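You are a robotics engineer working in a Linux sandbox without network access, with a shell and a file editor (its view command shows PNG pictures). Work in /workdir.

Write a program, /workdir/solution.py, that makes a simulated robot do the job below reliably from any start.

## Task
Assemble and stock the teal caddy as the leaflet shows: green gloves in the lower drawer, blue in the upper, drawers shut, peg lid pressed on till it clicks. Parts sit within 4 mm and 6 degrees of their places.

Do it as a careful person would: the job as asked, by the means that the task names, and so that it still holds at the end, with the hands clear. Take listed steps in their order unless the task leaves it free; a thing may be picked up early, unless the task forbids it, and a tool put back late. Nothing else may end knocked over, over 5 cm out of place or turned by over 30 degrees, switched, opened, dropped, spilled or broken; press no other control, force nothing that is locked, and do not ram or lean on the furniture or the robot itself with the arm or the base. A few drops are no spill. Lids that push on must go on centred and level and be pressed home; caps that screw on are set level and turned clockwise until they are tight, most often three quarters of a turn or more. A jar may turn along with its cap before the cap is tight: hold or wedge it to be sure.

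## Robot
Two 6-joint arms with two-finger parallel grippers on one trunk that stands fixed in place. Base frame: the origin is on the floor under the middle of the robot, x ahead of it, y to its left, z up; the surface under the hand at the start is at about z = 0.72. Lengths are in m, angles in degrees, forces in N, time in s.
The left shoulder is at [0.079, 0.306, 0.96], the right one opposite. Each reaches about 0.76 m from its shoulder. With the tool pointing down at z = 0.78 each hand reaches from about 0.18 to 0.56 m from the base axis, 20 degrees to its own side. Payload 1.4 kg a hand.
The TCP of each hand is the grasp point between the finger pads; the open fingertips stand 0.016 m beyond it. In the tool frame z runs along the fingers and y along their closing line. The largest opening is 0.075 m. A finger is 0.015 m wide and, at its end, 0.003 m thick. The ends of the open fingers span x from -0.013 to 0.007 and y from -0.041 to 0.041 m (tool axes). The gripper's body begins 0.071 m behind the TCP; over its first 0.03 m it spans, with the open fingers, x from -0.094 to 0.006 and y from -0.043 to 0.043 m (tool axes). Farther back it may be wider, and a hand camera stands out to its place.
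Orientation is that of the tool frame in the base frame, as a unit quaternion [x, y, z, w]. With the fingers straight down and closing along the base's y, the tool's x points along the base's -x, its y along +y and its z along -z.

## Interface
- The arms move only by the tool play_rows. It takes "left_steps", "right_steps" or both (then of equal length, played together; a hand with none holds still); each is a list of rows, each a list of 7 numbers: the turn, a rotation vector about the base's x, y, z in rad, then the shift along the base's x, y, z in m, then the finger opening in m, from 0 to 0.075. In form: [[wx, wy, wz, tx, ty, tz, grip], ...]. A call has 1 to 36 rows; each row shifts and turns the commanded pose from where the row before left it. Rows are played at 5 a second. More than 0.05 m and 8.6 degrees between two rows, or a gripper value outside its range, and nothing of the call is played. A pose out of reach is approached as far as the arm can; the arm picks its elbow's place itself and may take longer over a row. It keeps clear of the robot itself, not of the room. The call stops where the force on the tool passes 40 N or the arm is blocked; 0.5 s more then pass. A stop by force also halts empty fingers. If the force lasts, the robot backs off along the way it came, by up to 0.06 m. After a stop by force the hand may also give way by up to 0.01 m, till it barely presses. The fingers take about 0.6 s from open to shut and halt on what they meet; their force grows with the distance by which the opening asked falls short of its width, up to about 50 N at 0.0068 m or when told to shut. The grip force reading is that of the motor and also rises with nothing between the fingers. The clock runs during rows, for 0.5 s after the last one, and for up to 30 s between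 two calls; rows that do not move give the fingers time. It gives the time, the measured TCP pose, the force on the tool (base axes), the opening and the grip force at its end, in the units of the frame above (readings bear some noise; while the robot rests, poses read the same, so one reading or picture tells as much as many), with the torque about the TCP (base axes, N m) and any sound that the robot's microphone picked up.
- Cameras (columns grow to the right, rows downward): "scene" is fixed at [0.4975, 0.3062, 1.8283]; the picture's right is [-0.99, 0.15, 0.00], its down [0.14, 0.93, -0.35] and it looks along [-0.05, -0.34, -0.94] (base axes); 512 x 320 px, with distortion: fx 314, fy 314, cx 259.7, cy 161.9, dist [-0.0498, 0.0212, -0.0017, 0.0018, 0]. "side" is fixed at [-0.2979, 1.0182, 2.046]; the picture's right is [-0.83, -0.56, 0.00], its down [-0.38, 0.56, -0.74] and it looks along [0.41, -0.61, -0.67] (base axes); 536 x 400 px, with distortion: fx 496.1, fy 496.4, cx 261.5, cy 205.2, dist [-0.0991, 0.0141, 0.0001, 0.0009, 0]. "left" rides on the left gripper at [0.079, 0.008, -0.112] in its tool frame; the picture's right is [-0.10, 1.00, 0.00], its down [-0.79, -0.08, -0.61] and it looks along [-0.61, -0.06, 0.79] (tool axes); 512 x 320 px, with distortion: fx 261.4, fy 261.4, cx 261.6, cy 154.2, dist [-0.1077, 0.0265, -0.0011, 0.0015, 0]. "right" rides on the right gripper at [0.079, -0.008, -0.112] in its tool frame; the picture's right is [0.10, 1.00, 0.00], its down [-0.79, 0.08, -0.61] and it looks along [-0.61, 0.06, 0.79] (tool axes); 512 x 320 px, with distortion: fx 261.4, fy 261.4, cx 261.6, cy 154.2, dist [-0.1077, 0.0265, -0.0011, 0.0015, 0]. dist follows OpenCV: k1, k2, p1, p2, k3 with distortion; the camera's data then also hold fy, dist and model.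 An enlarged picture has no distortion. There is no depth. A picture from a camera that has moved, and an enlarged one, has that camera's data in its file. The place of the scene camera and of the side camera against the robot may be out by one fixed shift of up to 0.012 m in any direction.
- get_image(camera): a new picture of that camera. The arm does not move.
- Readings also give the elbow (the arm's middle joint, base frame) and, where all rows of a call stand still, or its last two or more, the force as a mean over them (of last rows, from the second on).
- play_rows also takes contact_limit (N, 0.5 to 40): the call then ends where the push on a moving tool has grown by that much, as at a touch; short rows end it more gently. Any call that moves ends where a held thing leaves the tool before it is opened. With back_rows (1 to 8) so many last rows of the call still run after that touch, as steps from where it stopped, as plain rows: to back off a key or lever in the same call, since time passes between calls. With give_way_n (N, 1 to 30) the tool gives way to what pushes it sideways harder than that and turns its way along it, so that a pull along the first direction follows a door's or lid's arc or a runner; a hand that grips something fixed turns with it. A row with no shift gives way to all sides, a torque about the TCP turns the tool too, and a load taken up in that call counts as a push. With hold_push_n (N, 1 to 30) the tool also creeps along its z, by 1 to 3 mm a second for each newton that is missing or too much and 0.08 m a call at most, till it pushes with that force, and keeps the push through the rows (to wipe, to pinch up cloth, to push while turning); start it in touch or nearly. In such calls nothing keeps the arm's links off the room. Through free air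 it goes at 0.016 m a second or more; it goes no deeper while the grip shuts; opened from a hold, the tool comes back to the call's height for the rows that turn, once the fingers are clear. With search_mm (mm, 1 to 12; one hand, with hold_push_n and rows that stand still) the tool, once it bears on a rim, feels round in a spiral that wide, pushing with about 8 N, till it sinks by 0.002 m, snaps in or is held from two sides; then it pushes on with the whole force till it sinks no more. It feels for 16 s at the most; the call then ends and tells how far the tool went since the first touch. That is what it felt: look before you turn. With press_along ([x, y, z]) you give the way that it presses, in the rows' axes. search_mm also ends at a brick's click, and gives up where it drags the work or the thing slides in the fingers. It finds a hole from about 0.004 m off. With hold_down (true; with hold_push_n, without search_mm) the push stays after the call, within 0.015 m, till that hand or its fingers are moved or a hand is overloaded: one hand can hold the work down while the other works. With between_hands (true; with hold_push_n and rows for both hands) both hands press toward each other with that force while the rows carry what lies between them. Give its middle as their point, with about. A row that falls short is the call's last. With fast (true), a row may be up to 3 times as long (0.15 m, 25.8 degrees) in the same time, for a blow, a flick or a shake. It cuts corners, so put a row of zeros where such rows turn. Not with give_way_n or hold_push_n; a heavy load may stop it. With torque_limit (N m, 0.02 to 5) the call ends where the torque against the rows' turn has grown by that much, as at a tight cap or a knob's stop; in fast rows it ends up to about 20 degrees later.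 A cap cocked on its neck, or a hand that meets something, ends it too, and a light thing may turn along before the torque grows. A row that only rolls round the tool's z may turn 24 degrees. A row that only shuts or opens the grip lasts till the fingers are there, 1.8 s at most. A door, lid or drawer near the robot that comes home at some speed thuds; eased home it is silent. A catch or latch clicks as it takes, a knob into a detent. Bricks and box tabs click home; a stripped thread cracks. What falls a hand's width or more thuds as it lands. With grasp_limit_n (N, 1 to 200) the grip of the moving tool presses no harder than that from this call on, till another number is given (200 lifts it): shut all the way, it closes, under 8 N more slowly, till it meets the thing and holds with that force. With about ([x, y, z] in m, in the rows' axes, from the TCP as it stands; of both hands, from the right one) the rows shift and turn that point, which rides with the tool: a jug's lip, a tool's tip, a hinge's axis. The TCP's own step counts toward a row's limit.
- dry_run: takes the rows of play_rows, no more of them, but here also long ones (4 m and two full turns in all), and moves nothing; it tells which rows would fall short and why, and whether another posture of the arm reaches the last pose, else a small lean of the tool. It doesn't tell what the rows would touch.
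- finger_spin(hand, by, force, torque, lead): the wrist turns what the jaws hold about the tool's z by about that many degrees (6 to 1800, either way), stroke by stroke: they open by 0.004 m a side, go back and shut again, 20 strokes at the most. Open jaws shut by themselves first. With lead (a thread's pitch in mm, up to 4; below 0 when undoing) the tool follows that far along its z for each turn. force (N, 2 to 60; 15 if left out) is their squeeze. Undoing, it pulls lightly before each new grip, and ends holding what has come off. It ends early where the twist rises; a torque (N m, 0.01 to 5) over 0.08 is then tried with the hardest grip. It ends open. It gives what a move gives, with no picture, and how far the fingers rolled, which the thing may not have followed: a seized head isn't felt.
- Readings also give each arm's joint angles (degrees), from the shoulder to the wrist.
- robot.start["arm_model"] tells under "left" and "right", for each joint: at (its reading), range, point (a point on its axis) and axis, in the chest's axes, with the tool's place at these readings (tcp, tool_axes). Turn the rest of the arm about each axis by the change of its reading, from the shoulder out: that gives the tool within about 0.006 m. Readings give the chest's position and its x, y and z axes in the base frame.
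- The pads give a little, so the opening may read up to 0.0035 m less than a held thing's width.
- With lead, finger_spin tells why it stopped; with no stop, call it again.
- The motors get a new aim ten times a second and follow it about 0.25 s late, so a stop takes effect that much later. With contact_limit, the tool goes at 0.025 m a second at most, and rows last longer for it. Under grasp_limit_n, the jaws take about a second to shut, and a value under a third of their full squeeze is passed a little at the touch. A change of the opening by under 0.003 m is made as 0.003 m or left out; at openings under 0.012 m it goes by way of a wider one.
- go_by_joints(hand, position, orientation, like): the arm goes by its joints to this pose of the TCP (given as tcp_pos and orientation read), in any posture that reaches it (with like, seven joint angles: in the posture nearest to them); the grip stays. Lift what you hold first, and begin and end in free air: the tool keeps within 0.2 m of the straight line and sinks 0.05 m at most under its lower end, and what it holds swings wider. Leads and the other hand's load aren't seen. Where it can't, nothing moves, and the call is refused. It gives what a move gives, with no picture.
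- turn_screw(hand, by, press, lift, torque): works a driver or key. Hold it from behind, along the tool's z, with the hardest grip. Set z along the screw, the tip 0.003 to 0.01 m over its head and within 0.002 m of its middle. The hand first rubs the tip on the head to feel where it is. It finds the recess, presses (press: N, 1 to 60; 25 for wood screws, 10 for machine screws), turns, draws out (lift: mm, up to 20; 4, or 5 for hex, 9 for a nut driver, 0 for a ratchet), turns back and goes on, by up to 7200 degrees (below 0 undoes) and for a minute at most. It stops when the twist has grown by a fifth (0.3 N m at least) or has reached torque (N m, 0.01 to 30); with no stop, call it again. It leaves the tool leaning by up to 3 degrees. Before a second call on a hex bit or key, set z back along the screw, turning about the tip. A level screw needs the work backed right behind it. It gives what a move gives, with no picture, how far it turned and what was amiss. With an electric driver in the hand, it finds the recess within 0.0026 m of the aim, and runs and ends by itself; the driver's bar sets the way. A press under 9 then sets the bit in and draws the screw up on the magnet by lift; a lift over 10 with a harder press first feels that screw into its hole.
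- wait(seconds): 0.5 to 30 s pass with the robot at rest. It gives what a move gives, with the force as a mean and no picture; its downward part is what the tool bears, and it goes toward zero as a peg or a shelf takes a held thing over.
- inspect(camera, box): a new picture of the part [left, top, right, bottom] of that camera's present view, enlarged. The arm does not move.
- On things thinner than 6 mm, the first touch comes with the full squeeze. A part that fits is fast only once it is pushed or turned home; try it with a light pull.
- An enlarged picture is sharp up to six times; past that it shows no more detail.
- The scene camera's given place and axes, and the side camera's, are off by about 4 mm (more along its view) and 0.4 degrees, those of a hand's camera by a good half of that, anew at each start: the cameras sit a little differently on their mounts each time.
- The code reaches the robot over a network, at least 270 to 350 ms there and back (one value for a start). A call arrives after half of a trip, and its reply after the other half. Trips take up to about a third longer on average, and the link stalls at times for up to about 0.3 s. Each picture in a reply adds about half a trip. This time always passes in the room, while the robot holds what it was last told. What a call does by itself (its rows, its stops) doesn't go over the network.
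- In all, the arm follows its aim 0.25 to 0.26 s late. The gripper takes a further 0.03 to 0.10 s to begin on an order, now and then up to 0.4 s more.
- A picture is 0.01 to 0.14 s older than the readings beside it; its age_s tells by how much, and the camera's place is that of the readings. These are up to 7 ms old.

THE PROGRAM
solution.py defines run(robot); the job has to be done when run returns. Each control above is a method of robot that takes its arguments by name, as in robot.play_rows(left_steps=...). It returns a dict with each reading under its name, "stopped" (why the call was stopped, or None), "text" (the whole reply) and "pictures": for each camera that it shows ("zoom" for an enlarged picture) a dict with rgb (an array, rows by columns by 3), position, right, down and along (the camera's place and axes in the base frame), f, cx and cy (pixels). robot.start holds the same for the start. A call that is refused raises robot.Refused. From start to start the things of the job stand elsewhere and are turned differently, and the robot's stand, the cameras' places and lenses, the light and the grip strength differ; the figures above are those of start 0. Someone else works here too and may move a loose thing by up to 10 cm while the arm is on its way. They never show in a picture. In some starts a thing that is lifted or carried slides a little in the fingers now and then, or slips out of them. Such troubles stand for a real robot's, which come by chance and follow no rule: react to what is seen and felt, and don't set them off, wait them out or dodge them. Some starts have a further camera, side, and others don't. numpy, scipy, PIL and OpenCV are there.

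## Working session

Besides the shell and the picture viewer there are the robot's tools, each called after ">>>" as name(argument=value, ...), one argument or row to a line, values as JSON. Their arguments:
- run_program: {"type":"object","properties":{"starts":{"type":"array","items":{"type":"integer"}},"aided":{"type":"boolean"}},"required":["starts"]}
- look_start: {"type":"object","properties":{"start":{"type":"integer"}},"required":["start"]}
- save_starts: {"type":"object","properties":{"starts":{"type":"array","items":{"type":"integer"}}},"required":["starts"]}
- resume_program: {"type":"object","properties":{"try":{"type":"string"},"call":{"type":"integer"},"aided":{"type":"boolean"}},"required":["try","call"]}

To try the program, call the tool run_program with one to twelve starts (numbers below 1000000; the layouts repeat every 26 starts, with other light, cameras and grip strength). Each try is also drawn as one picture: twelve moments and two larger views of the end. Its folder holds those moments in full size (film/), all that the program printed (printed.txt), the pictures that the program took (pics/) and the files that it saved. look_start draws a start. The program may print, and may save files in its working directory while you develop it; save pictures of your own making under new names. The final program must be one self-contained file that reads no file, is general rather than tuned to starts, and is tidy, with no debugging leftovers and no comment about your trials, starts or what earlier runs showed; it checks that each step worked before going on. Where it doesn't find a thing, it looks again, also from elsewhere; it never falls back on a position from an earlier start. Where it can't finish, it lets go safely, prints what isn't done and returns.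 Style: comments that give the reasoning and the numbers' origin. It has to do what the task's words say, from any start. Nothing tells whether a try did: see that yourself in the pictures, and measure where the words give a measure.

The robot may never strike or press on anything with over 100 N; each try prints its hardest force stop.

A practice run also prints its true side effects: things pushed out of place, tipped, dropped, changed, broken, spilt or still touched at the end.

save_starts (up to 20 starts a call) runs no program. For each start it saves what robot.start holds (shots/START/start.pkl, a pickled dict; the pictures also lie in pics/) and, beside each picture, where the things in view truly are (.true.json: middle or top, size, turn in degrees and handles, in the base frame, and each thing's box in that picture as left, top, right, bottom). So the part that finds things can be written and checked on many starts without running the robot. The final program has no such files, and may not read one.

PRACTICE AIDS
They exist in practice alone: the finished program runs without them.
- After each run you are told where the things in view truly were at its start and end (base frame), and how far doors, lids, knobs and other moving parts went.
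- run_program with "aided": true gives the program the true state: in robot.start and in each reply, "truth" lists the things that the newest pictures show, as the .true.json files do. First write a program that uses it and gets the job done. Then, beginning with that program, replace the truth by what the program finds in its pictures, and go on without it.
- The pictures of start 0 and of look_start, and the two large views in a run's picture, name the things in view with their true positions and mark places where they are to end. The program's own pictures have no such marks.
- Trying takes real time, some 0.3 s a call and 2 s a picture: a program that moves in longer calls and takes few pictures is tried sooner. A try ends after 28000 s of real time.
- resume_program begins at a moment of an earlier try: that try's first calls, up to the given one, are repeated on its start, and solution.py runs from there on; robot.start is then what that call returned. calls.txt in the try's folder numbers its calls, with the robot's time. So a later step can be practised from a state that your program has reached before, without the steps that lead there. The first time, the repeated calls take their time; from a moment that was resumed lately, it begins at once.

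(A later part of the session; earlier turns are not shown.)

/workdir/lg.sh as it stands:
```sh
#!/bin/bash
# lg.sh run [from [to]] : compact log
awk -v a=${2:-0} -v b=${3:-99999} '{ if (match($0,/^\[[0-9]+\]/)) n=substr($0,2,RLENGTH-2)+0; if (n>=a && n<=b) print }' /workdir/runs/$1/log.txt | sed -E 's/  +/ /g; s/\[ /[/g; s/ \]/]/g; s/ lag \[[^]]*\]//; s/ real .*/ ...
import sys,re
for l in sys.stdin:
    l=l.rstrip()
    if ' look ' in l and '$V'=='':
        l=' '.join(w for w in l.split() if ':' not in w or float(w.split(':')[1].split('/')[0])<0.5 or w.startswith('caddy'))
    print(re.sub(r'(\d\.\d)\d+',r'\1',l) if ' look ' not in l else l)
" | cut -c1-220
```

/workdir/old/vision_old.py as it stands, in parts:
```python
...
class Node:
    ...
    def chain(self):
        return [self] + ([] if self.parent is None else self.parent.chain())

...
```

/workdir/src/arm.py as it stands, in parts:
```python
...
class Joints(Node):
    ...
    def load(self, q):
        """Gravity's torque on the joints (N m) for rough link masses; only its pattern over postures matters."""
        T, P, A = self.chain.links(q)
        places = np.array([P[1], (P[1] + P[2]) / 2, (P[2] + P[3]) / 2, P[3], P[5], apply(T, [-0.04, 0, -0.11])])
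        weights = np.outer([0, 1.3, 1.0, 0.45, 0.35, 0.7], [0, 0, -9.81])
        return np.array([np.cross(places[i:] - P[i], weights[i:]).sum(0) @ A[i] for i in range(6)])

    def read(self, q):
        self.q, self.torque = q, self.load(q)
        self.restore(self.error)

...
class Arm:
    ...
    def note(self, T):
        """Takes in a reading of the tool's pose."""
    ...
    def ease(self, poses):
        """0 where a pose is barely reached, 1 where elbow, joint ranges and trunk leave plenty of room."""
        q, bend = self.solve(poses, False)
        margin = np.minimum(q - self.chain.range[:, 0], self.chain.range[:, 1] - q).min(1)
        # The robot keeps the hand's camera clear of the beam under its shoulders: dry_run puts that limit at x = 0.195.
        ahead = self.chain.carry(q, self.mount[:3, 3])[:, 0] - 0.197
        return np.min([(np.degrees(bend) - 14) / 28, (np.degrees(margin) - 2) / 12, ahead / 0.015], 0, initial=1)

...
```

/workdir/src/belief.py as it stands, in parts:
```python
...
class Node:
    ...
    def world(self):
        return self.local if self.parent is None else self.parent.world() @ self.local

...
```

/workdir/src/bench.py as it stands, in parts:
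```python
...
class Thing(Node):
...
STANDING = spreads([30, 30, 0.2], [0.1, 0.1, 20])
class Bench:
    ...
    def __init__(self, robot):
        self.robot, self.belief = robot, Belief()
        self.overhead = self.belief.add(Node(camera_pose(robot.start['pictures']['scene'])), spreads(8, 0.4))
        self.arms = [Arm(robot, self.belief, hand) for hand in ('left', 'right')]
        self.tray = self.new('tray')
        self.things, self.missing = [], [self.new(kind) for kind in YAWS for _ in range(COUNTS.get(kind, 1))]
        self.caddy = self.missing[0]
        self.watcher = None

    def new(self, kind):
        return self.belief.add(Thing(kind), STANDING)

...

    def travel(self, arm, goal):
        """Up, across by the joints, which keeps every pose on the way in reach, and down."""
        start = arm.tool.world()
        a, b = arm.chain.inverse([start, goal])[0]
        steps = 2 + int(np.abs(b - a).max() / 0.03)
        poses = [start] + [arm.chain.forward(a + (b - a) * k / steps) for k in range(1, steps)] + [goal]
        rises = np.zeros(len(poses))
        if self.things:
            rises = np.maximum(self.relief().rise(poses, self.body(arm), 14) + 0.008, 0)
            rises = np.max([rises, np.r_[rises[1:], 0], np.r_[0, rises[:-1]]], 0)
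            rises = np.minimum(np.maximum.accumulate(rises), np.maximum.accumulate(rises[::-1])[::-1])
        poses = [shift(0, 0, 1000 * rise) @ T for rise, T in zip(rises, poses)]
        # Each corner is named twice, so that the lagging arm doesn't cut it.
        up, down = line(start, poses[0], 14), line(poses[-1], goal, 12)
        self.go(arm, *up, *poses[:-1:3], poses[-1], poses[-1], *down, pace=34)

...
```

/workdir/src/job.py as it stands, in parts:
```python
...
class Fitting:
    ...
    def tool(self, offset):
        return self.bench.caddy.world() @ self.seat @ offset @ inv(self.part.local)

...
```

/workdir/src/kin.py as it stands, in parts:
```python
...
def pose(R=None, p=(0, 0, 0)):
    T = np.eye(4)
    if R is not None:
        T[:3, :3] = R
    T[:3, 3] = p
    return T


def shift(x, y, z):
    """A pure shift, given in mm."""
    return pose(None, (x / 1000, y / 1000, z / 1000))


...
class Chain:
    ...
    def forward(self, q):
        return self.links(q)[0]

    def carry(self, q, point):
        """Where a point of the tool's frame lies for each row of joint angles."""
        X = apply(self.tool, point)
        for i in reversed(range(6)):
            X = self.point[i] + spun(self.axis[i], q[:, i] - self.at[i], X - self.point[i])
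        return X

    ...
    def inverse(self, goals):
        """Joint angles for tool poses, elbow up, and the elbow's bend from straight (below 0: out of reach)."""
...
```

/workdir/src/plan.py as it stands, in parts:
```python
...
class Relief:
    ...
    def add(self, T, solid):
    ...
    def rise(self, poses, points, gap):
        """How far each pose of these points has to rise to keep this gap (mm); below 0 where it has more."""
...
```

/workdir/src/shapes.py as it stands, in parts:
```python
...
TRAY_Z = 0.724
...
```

>>> resume_program(
  try="020_start21",
  call=233,
  aided=true,
)

```text
start 21: the program ran to its end; ended at 463 s after 10 calls; force stops 0; side effects: org top is still touched; picture: runs/022_start21/film.png
truly, at the start (base frame, m): long divider middle [0.57, -0.21, 0.753], turned 0.0 degrees; short divider middle [0.405, -0.07, 0.747], turned -90.0 degrees; short divider middle [0.405, -0.112, 0.747], turned -90.0 degrees; short divider middle [0.405, -0.154, 0.747], turned -90.0 degrees; white drawer middle [0.565, 0.32, 0.746], turned -90.0 degrees; white drawer middle [0.565, 0.193, 0.746], turned -90.0 degrees; green glove bundle middle [0.38, 0.325, 0.734], turned -90.0 degrees; blue glove bundle middle [0.38, 0.23, 0.734], turned -90.0 degrees; plaster tape roll middle [0.355, 0.15, 0.736], turned -90.0 degrees; pink lotion bottle middle [0.43, -0.335, 0.78], turned -90.0 degrees; red dressing carton middle [0.43, -0.255, 0.764], turned -90.0 degrees; brown antiseptic bottle middle [0.345, -0.205, 0.763], turned -90.0 degrees; yellow cotton bud tub middle [0.345, -0.27, 0.764], turned -90.0 degrees; purple gauze roll middle [0.345, -0.34, 0.761], turned -90.0 degrees; peg lid middle [0.575, -0.31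, 0.746], turned -90.0 degrees; grey parts tray middle [0.48, -0.005, 0.729], turned -90.0 degrees
truly, at the end (base frame, m): long divider middle [0.566, -0.068, 0.757], turned 90.0 degrees; short divider middle [0.604, -0.068, 0.751], turned -89.0 degrees; short divider middle [0.529, -0.043, 0.751], turned -90.0 degrees; short divider middle [0.53, -0.095, 0.751], turned -90.0 degrees; white drawer middle [0.555, 0.06, 0.8], turned -90.0 degrees; white drawer middle [0.553, 0.061, 0.75], turned -89.0 degrees; blue glove bundle middle [0.561, 0.06, 0.792], turned -90.0 degrees; plaster tape roll middle [0.355, 0.15, 0.736], turned -90.0 degrees; pink lotion bottle middle [0.43, -0.335, 0.78], turned -90.0 degrees; red dressing carton middle [0.43, -0.255, 0.764], turned -90.0 degrees; brown antiseptic bottle middle [0.345, -0.205, 0.763], turned -90.0 degrees; yellow cotton bud tub middle [0.345, -0.27, 0.764], turned -90.0 degrees; purple gauze roll middle [0.345, -0.34, 0.761], turned -90.0 degrees; peg lid middle [0.585, -0.248, 1.056], turned -90.0 degrees; caddy leaflet middle [0.836, -0.198, 0.853], turned -89.0 degrees; teal caddy middle [0.566, -0.017, 0.776], turned -90.0 degrees
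[243] TROUBLE the right arm was stopped: row 14 (row 14: the arm can't take that pose from this posture; short by 0.004 m and 0.0 degrees)
```

```bash
cd /workdir; ./lg.sh 022_start21
```

```text
[233] checkpoint the peg lid
[233] plan the peg lid right 1.3 turn 0.0 last [0. 0. 0.] at [0. 0. 33.] azimuth 30.0 tilt 45.0
[234] l tcp [199.4 449.6 961.7] F [1.1, 0.9, 0.7] op 61.6
[235] l tcp [460.8 237.2 1025.5] F [3.8, 0.6, 2.3] op 61.6
[236] look left purple:0.44/19 caddy:0.77/197
[236] watch 0.9 0.9 [462.2 238.2 1024.7]
[237] r tcp [569.7 -304.3 805.0] F [-0.4, -0.6, 0.8] op 40.0
[238] look right caddy:0.96/142
[239] r tcp [566.7 -306.1 775.1] F [-2.5, 1.5, 0.6] op 40.0
[240] look right caddy:0.94/113
[241] r tcp [566.9 -304.2 756.0] F [0.6, 0.0, 0.7] op 40.0
[242] r tcp [567.0 -304.7 755.8] F [-0.2, -1.3, 0.3] op 21.2
[243] r tcp [589.8 -241.4 1093.1] F [-2.7, 0.4, -1.1] op 21.2 right hand out of reach, approached as far as the arm can: row 14 (row 14: the arm can't take that pose from this posture; short by 0.0 m and 0.0 degrees)
[243] TROUBLE the right arm was stopped: row 14 (row 14: the arm can't take that pose from this posture; short by 0.0 m and 0.0 degrees)
[243] checkpoint end
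```

```bash
cd /workdir && python3 - <<'EOF'
import json,numpy as np
P=np.array([json.load(open(f'/workdir/shots/{n}/pics/000_scene.json'))['position'] for n in range(32)])
print(P.min(0),P.max(0)); print(np.round(P,2).tolist())
EOF
```

```text
[ 0.1483 -0.314   1.7574] [0.645  0.3735 2.1162]
[[0.5, 0.31, 1.83], [0.35, -0.01, 1.8], [0.3, -0.07, 1.89], [0.6, -0.24, 1.8], [0.18, 0.14, 2.12], [0.6, 0.3, 1.76], [0.32, 0.08, 1.85], [0.27, -0.03, 1.88], [0.27, 0.12, 1.83], [0.21, -0.08, 1.84], [0.15, 0.17, 1.79], [0.5, 0.24, 1.84], [0.23, 0.07, 1.8], [0.27, 0.14, 1.82], [0.22, 0.18, 1.79], [0.2, 0.17, 1.8], [0.26, 0.29, 1.79], [0.38, -0.17, 1.83], [0.63, 0.21, 1.78], [0.64, -0.16, 1.93], [0.52, 0.08, 1.83], [0.25, 0.17, 1.81], [0.43, 0.37, 1.76], [0.64, -0.09, 1.87], [0.49, 0.34, 1.76], [0.25, -0.31, 1.85], [0.45, 0.3, 1.78], [0.23, 0.02, 1.87], [0.29, -0.07, 1.87], [0.31, 0.17, 1.76], [0.33, 0.33, 1.76], [0.49, 0.04, 1.88]]
```

```bash
cd /workdir && python3 - <<'EOF'
def sub(f,a,b):
    s=open(f).read(); assert s.count(a)==1,(f,a,s.count(a)); open(f,'w').write(s.replace(a,b))
s=open('src/bench.py').read()
a=s.index("    def travel(self"); b=s.index("        # Each corner is named twice")
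s=s[:a]+'''    def route(self, arm, goal):
        """Poses that pass over everything, along the arc that the joints describe or, where that is better, inside it."""
        start, relief, body = arm.tool.world(), self.relief(), self.body(arm)
        a, b = arm.chain.inverse([start, goal])[0]
        shares = np.linspace(0, 1, 3 + int(np.abs(b - a).max() / 0.03))
        arc = [start] + [arm.chain.forward(a + (b - a) * s) for s in shares[1:-1]] + [goal]
        routes = []
        for inward in 0, 25, 50, 90:
            poses = [shift(-inward * math.sin(math.pi * s), 0, 0) @ T for s, T in zip(shares, arc)]
            rises = np.maximum(relief.rise(poses, body, 14) + 0.008, 0)
            rises = np.max([rises, np.r_[rises[1:], 0], np.r_[0, rises[:-1]]], 0)
            rises = np.minimum(np.maximum.accumulate(rises), np.maximum.accumulate(rises[::-1])[::-1])
            poses = [shift(0, 0, 1000 * rise) @ T for rise, T in zip(rises, poses)]
            routes.append((rises.max() + inward / 4000 + np.clip(0.1 - arm.ease(poses), 0, 1).mean(), poses))
        return min(routes, key=lambda route: route[0])[1]

    def travel(self, arm, goal):
        """Up, across and down."""
        start, poses = arm.tool.world(), self.route(arm, goal)
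        note('  route top', 1000 * max(T[2, 3] for T in poses), 'ease', arm.ease(poses).min())  #dev
'''+s[b:]
open('src/bench.py','w').write(s)
sub('src/arm.py','''        # The robot keeps the hand's camera clear of the beam under its shoulders: dry_run puts that limit at x = 0.195.
        ahead = self.chain.carry(q, self.mount[:3, 3])[:, 0] - 0.197
''','''        # The robot keeps the hand's camera clear of its shoulders and the beam under them; these limits are dry_run's.
        x, _, z = self.chain.carry(q, self.mount[:3, 3]).T
        ahead = x - np.interp(z, (0.9, 0.95), (0.197, 0.16))
''')
sub('src/bench.py',"        self.tray = self.new('tray')\n","        self.tray = self.belief.add(Thing('tray'), STANDING)\n        self.tray.local = pose(None, (0.55, 0, TRAY_Z))\n")
EOF
grep -n "self.tray" src/bench.py | head -4
```

```text
53:        self.tray = self.belief.add(Thing('tray'), STANDING)
54:        self.tray.local = pose(None, (0.55, 0, TRAY_Z))
63:        return [self.tray] + self.things + [arm.tool for arm in self.arms]
69:        return Relief([self.tray] + [t for t in self.standing() if t not in without], self.tray)
```

```bash
cd /workdir && wc -l src/*.py t/*.py && cat build.py && cat t/a.py
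```

```text
  181 src/arm.py
  186 src/belief.py
  277 src/bench.py
  118 src/debug.py
  245 src/job.py
  152 src/kin.py
  130 src/plan.py
  163 src/shapes.py
  206 src/vision.py
   16 t/a.py
   22 t/b.py
 1696 total
"""build.py [final] | [main file] [checkpoint]"""
import sys,re
mods=['kin','shapes','vision','belief','arm','plan','bench','job']
src=''.join(open(f'/workdir/src/{m}.py').read() for m in mods)
a=sys.argv[1:]
if a[:1]==['final']:
    src=''.join(l for l in src.splitlines(True) if not l.rstrip().endswith('#dev'))
else:
    src+=open('/workdir/src/debug.py').read()
    ck=[x for x in a if x.endswith('.pkl')]
    def clock(p):
        n=int(p[-7:-4]); return [float(l.split()[1]) for l in open('/workdir/'+p[:-9]+'calls.txt') if l.split()[:1]==[str(n)]][0]
    src+=f"\nRESUME = {[(clock(p),'/workdir/'+p) for p in ck]!r}\n"
    for x in a:
        if x.endswith('.py'): src+='\n\n'+open(x).read()
        elif '=' in x: src+=x+'\n'
compile(src,'solution.py','exec')
open('/workdir/solution.py','w').write(src)
def run(robot):
    robot = Counted(robot)
    if RESUME:
        job = load_job(min(RESUME, key=lambda r: abs(r[0] - robot.start['clock']))[1], robot)
    else:
        job = Job(robot)
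        job.find_tray()
        job.survey()
    try:
        for step in STEPS[len(job.done):globals().get('UNTIL', 99)]:
            checkpoint(job, step.name)
            job.carry_out(step)
        job.use()
    except Trouble as t:
        note('TROUBLE', t, out=True)
    checkpoint(job, 'end')
```

```bash
cd /workdir && cat src/kin.py src/shapes.py
```

```text
"""Assembles and stocks the teal caddy, in the order of its leaflet.

The arms are soft and their readings are degrees off, while the parts fit with half a millimetre to spare.
So everything rests on pictures: each thing has a solid model whose edges are fitted to them, and one
Gaussian belief holds the places of the things together with the errors of the arms and the cameras.
Shapes are given in mm and all else in m; the shapes were measured in enlarged pictures.
"""
import itertools
import math

import cv2
import numpy as np
from scipy.spatial import ConvexHull
from scipy.spatial.transform import Rotation


# ---------------------------------------------------------------- rigid motions and the arm's geometry

def rot(v):
    return cv2.Rodrigues(np.asarray(v, float).reshape(3, 1))[0]


def rotvec(R):
    return Rotation.from_matrix(R).as_rotvec()


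def pose(R=None, p=(0, 0, 0)):
    T = np.eye(4)
    if R is not None:
        T[:3, :3] = R
    T[:3, 3] = p
    return T


def shift(x, y, z):
    """A pure shift, given in mm."""
    return pose(None, (x / 1000, y / 1000, z / 1000))


def turn(x=0.0, y=0.0, z=0.0):
    """A pure turn, given as a rotation vector in degrees."""
    return pose(rot(np.radians([x, y, z])))


def inv(T):
    return pose(T[:3, :3].T, -T[:3, :3].T @ T[:3, 3])


def apply(T, X):
    return np.asarray(X, float) @ T[:3, :3].T + T[:3, 3]


def nudged(T, twist):
    return T @ pose(rot(twist[3:]), twist[:3])


def twist_between(A, B):
    """The shift and turn, in A's axes, that take A to B."""
    D = inv(A) @ B
    return np.r_[D[:3, 3], rotvec(D[:3, :3])]


def apart(A, B):
    """How far two poses are from each other, in mm and degrees."""
    twist = twist_between(A, B)
    return 1000 * np.linalg.norm(twist[:3]), math.degrees(np.linalg.norm(twist[3:]))


def adjoint(T):
    """Takes a twist in T's own axes to one about the base's origin."""
    A = np.zeros((6, 6))
    A[:3, :3] = A[3:, 3:] = T[:3, :3]
    A[:3, 3:] = np.cross(T[:3, 3], T[:3, :3].T).T
    return A


def heading(T):
    return math.degrees(math.atan2(T[1, 0], T[0, 0]))


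def aim(azimuth, tilt, roll=0.0):
    """The tool leaning by tilt from straight down, its fingers pointing toward azimuth and its camera behind."""
    return turn(z=azimuth) @ turn(y=180 - tilt) @ turn(z=roll)


def angle_about(axis, a, b):
    """The signed angles from a to b, seen along the axis."""
    dot = lambda u, v: (u * v).sum(-1)
    return np.arctan2(dot(axis, np.cross(a, b)), dot(a, b) - dot(a, axis) * dot(b, axis))


def spun(axis, angle, v):
    """The vectors v turned about the axis by these angles."""
    c, s = np.cos(angle)[:, None], np.sin(angle)[:, None]
    return v * c + np.cross(axis, v) * s + axis * (axis * v).sum(-1, keepdims=True) * (1 - c)


class Chain:
    """An arm as its model tells it: a swivel, three joints in one plane and a wrist whose two axes meet."""

    USED = [0, 1, 3, 4, 5, 6]

    def __init__(self, model, chest):
        take = lambda key: np.array(model[key], float)[self.USED]
        self.at, self.range = np.radians(take('at')), np.radians(take('range'))
        self.point = apply(chest, take('point'))
        axis = take('axis') @ chest[:3, :3].T
        self.axis = axis / np.linalg.norm(axis, axis=1)[:, None]
        self.tool = chest @ pose(Rotation.from_matrix(np.array(model['tool_axes']).T).as_matrix(), model['tcp'])

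    def forward(self, q):
        return self.links(q)[0]

    def carry(self, q, point):
        """Where a point of the tool's frame lies for each row of joint angles."""
        X = apply(self.tool, point)
        for i in reversed(range(6)):
            X = self.point[i] + spun(self.axis[i], q[:, i] - self.at[i], X - self.point[i])
        return X

    def links(self, q):
        """The tool's pose, and a point on each joint's axis with its direction."""
        T = np.eye(4)
        points, axes = np.empty((6, 3)), np.empty((6, 3))
        for i in range(6):
            points[i], axes[i] = apply(T, self.point[i]), T[:3, :3] @ self.axis[i]
            R = rot(self.axis[i] * (q[i] - self.at[i]))
            T = T @ pose(R, self.point[i] - R @ self.point[i])
        return T @ self.tool, points, axes

    def inverse(self, goals):
        """Joint angles for tool poses, elbow up, and the elbow's bend from straight (below 0: out of reach)."""
        P, A, n = self.point, self.axis, self.axis[1]
        G = np.reshape(goals, (-1, 4, 4)) @ inv(self.tool)
        R = G[:, :3, :3]
        rest = P[5] + A[5] * (A[5] @ (P[4] - P[5]))
        wrist = R @ rest + G[:, :3, 3] - P[0]
        swivel = angle_about(A[0], np.cross(n, [0, 0, 1.0]), wrist)
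        wrist, along, across = (spun(A[0], -swivel, v) for v in (wrist, R @ A[5], R @ A[4]))
        hinge = np.cross(n, along) * np.sign(A[4] @ np.cross(n, A[5]))
        hinge /= np.maximum(np.linalg.norm(hinge, axis=1), 1e-9)[:, None]
        pitch = angle_about(n, A[4], hinge)
        span = P[0] + wrist - spun(n, pitch, rest - P[3]) - P[1]
        upper, fore = P[2] - P[1], P[3] - P[2]
        cosine = ((span ** 2).sum(1) - upper @ upper - fore @ fore) / (2 * math.sqrt((upper @ upper) * (fore @ fore)))
        bend = np.arccos(np.clip(cosine, -1, 1))
        elbow = bend - angle_about(n, upper, fore)
        shoulder = angle_about(n, upper + spun(n, elbow, fore), span)
        q = self.at + np.c_[swivel, shoulder, elbow, pitch - shoulder - elbow,
                            angle_about(hinge, spun(n, pitch, A[5]), along), angle_about(along, hinge, across)]
        middle = self.range.mean(1)
        return (q - middle + math.pi) % (2 * math.pi) - math.pi + middle, bend - np.maximum(cosine - 1, 0)


# ---------------------------------------------------------------- shapes

# The parts tray's floor: the table top at 0.72 and 4 mm of tray.
TRAY_Z = 0.724
# Colours as they show from above in neutral light, in which the tray is GREY.
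GREY, TABLE, WHITE, TEAL = (112, 114, 118), (62, 62, 66), (205, 205, 205), (42, 135, 135)
BLACK, DARK = (48, 48, 48), (70, 72, 75)


class Solid:
    """A convex piece of a thing: the hull of points given in mm. One that isn't sharp hides things but has no edges to fit."""

    def __init__(self, points, colour, sharp=True):
        hull = ConvexHull(np.asarray(points, float) / 1000)
        self.corners, self.triangles = hull.points[hull.vertices], hull.points[hull.simplices]
        self.colour, self.sharp = np.asarray(colour, float), sharp
        middle = self.corners.mean(0)
        self.ball = np.r_[middle, np.linalg.norm(self.corners - middle, axis=1).max()]
        planes, face = np.unique(hull.equations.round(7) + 0.0, axis=0, return_inverse=True)
        self.normals, self.offsets, face = planes[:, :3], -planes[:, 3], face.ravel()
        i, k = np.nonzero(face[:, None] < face[hull.neighbors])
        self.edges = np.stack([self.triangles[i, k - 1], self.triangles[i, k - 2]], 1)
        self.edge_faces = np.c_[face[i], face[hull.neighbors[i, k]]]
        a, b = self.normals[self.edge_faces.T]
        # Facets of a round wall meet at 30 degrees or less: those edges show only as outline.
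        self.crease = (a * b).sum(1) < 0.8


def box(x, y, z, colour, sharp=True):
    return Solid(list(itertools.product(x, y, z)), colour, sharp)


def rounded(x, y, z, radius):
    """Points on a box whose edges are rounded."""
    a, b = np.radians(np.meshgrid((0, 30, 60, 90), (0, 30, 60, 90))).reshape(2, -1)
    corner = radius * (1 - np.c_[np.cos(a) * np.cos(b), np.sin(a) * np.cos(b), np.sin(b)])
    return np.vstack([np.array(at) + corner * inward for at, inward in
                      zip(itertools.product(x, y, z), itertools.product((1, -1), repeat=3))])


def lathe(*steps):
    """A round thing from (height, radius, colour of the stretch above)."""
    a = np.arange(24) * math.pi / 12
    # 1.005: a 24-sided ring is on average that much narrower than the circle through its corners.
    ring = lambda z, r: np.c_[1.005 * r * np.cos(a), 1.005 * r * np.sin(a), np.full(24, z)]
    return [Solid(np.vstack([ring(*low[:2]), ring(*high[:2])]), low[2]) for low, high in zip(steps, steps[1:]) if high[0] > low[0]]


def rim(x, y, z, thick, colour):
    inner = (y[0] + thick, y[1] - thick)
    return [box(x, (y[0], inner[0]), z, colour), box(x, (inner[1], y[1]), z, colour),
            box((x[0], x[0] + thick), inner, z, colour), box((x[1] - thick, x[1]), inner, z, colour)]


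def caddy_shape():
    """The caddy about the middle of its foot: its front is toward -x, the drawer tower toward +y."""
    side = [(-75, 3), (75, 3), (75, 61.6), (10.5, 61.6), (-75, 39.3)]
    solids = [Solid([(x, y, z) for x, z in side for y in (-130, -127)], TEAL)]
    blocks = [((-75, 75), (-130, 130), (0, 3)),
              ((-75, 75), (127, 130), (3, 104.5)), ((-75, 75), (25, 28), (3, 104.5)), ((72, 75), (28, 127), (3, 104.5)),
              ((72, 75), (-127, 25), (3, 61.6)), ((-75, -72), (-127, 25), (3, 39.3)),
              ((-75, 72), (28, 35.4), (49.5, 52.7)), ((-75, 72), (119.6, 127), (49.5, 52.7))]
    for a, b in (-5.3, -2.5), (2.5, 5.3):
        blocks += [((a, b), (-127, -123.4), (3, 48.6)), ((a, b), (21.4, 25), (3, 48.6))]
        for y in -25, -77:
            blocks += [((-29.8, -8.3), (y + a, y + b), (3, 11.5)), ((-72, -68.4), (y + a, y + b), (3, 31))]
        blocks += [((8.3, 29.8), (a - 51, b - 51), (3, 11.5)), ((68.4, 72), (a - 51, b - 51), (3, 37))]
    return solids + [box(*block, TEAL) for block in blocks]


def divider_shape(length, height):
    return [box((-length / 2, length / 2), (-2, 2), (0, height), WHITE)]


def holder_shape(length):
    return [box((-length / 2, length / 2), y, (0, 13.4), DARK) for y in ((-6.4, -2.5), (2.5, 6.4))]


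def trimmed(boxes, radius):
    """Boxes that together make up a larger one, with the edges of that one rounded."""
    spans = [1000 * np.array([s.corners.min(0), s.corners.max(0)]) for s in boxes]
    points = rounded(*zip(np.min(spans, (0, 1)), np.max(spans, (0, 1))), radius)
    return [Solid(np.clip(points, *span), s.colour) for s, span in zip(boxes, spans)]


def drawer_shape():
    """A drawer about the middle of its box's foot, the handle toward -x."""
    x, y = (-72.7, 72.7), (-47.5, 47.5)
    return (trimmed([box(x, y, (0, 3), WHITE)] + rim(x, y, (3, 42.4), 2.2, WHITE), 1.8)
            + trimmed([box((-92.5, -71), (-5, 5), (12, 33.5), WHITE)], 1.5))


def lid_shape():
    x, y = (-76, 76), (-54, 54)
    return (trimmed([box(x, y, (4.3, 7.6), WHITE)] + rim(x, y, (7.6, 17.2), 2.8, WHITE), 2.5)
            + [box((-71.5, 71.5), (-49, 49), (0, 4.3), WHITE)] + lathe((7.6, 11, WHITE), (41.3, 11, WHITE), (45.3, 7, WHITE)))


def glove_shape(glove, band):
    stretches = ((-55, -23.5), glove), ((-23.5, 23.5), band), ((23.5, 55), glove)
    return trimmed([box(x, (-28.3, 28.3), (0, 21.4), colour) for x, colour in stretches], 7)


def tray_shape():
    x, y = (-190, 190), (-390, 390)
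    return [box(x, y, (-4, 0), GREY)] + rim(x, y, (0, 14), 3, GREY)


def tape_shape():
    """A ring of 24 wedges round a white core."""
    def wedges(inner, outer, colour):
        for a in np.arange(24) * math.pi / 12:
            ring = [(r * math.cos(b), r * math.sin(b)) for r, b in
                    ((inner, a), (outer, a), (outer, a + math.pi / 12), (inner, a + math.pi / 12))]
            yield Solid([(x, y, z) for x, y in ring for z in (0, 25)], colour)
    return [*wedges(14.5, 24.5, (205, 160, 110)), *wedges(12.7, 14.5, WHITE)]


PINK, BROWN, YELLOW, PURPLE, CREAM = (200, 115, 155), (115, 60, 25), (215, 190, 35), (95, 50, 160), (190, 185, 165)
SHAPES = dict(
    # What stands behind the tray, the leaflet among it, begins 25 mm from its rim and is kept clear of as a wall.
    beyond=[box((215, 300), (-600, 600), (0, 400), TABLE)],
    tray=tray_shape(), caddy=caddy_shape(), drawer=drawer_shape(), lid=lid_shape(), tape=tape_shape(),
    long=divider_shape(151, 58), short=divider_shape(69, 46),
    long_holder=holder_shape(79), short_holder=holder_shape(40),
    green=glove_shape((155, 205, 165), (35, 125, 55)), blue=glove_shape((135, 170, 215), (20, 55, 160)),
    red=[box((-18, 18), (-28, 28), (0, 80), (190, 32, 30))],
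    pink=lathe((0, 19, PINK), (80, 19, PINK), (92, 11, WHITE), (112, 11, WHITE)),
    brown=lathe((0, 14.5, CREAM), (45, 14.5, BROWN), (54, 14.5, BROWN), (63, 9, BLACK), (78, 9, BLACK)),
    yellow=lathe((0, 18.7, YELLOW), (66, 18.7, YELLOW), (66, 19.5, YELLOW), (80, 19.5, YELLOW)),
    purple=lathe((0, 17.5, PURPLE), (66, 17.5, WHITE), (74.9, 17.5, PURPLE), (75, 16, PURPLE)))


def hand_shape(opening):
    """The fingers at this opening (m) and the gripper's body, in the tool's frame."""
    # Each ring: z, its span in x, and how far its inner and outer face lie outside the opening.
    rings = [(13.5, -5.6, 4.9, 0.1, 3.3), (-1, -18.7, 4.3, 0, 5.2), (-26, -40.9, 5.7, 1.5, 12.2),
             (-54, -85, 5.3, 5, 24.6), (-64.5, -85, 5.3, 5, 24.6)]
    solids = [box((-92, 6), (-48, 48), (-88, -67), BLACK, False)]
    for side in -1, 1:
        y = lambda outside: side * (500 * opening + outside)
        corners = [[(a, y(i), z), (b, y(i), z), (b, y(o), z), (a, y(o), z)] for z, a, b, i, o in rings]
        solids += [Solid(low + high, BLACK) for low, high in zip(corners, corners[1:])]
    return solids


def wrist_shape(camera_y):
    """What lies behind the gripper's body: the motors, and the camera on its stalk."""
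    return [box((-80, -8), (-36, 36), (-250, -88), BLACK), box((-8, 70), (-10, 10), (-140, -110), BLACK),
            box((64, 99), (camera_y - 14, camera_y + 14), (-135, -99), BLACK)]


def skin(solids, step):
    """Points about this far apart all over the solids."""
    points = []
    for a, b, c in np.vstack([s.triangles for s in solids]):
        n = int(np.linalg.norm([b - a, c - a, c - b], axis=1).max() / step) + 1
        i, j = np.tril_indices(n + 1)
        points.append(a + np.outer(i, b - a) / n + np.outer(j, c - b) / n)
    points = np.vstack(points)
    return points[np.unique(np.round(points / (0.6 * step)), axis=0, return_index=True)[1]]
```

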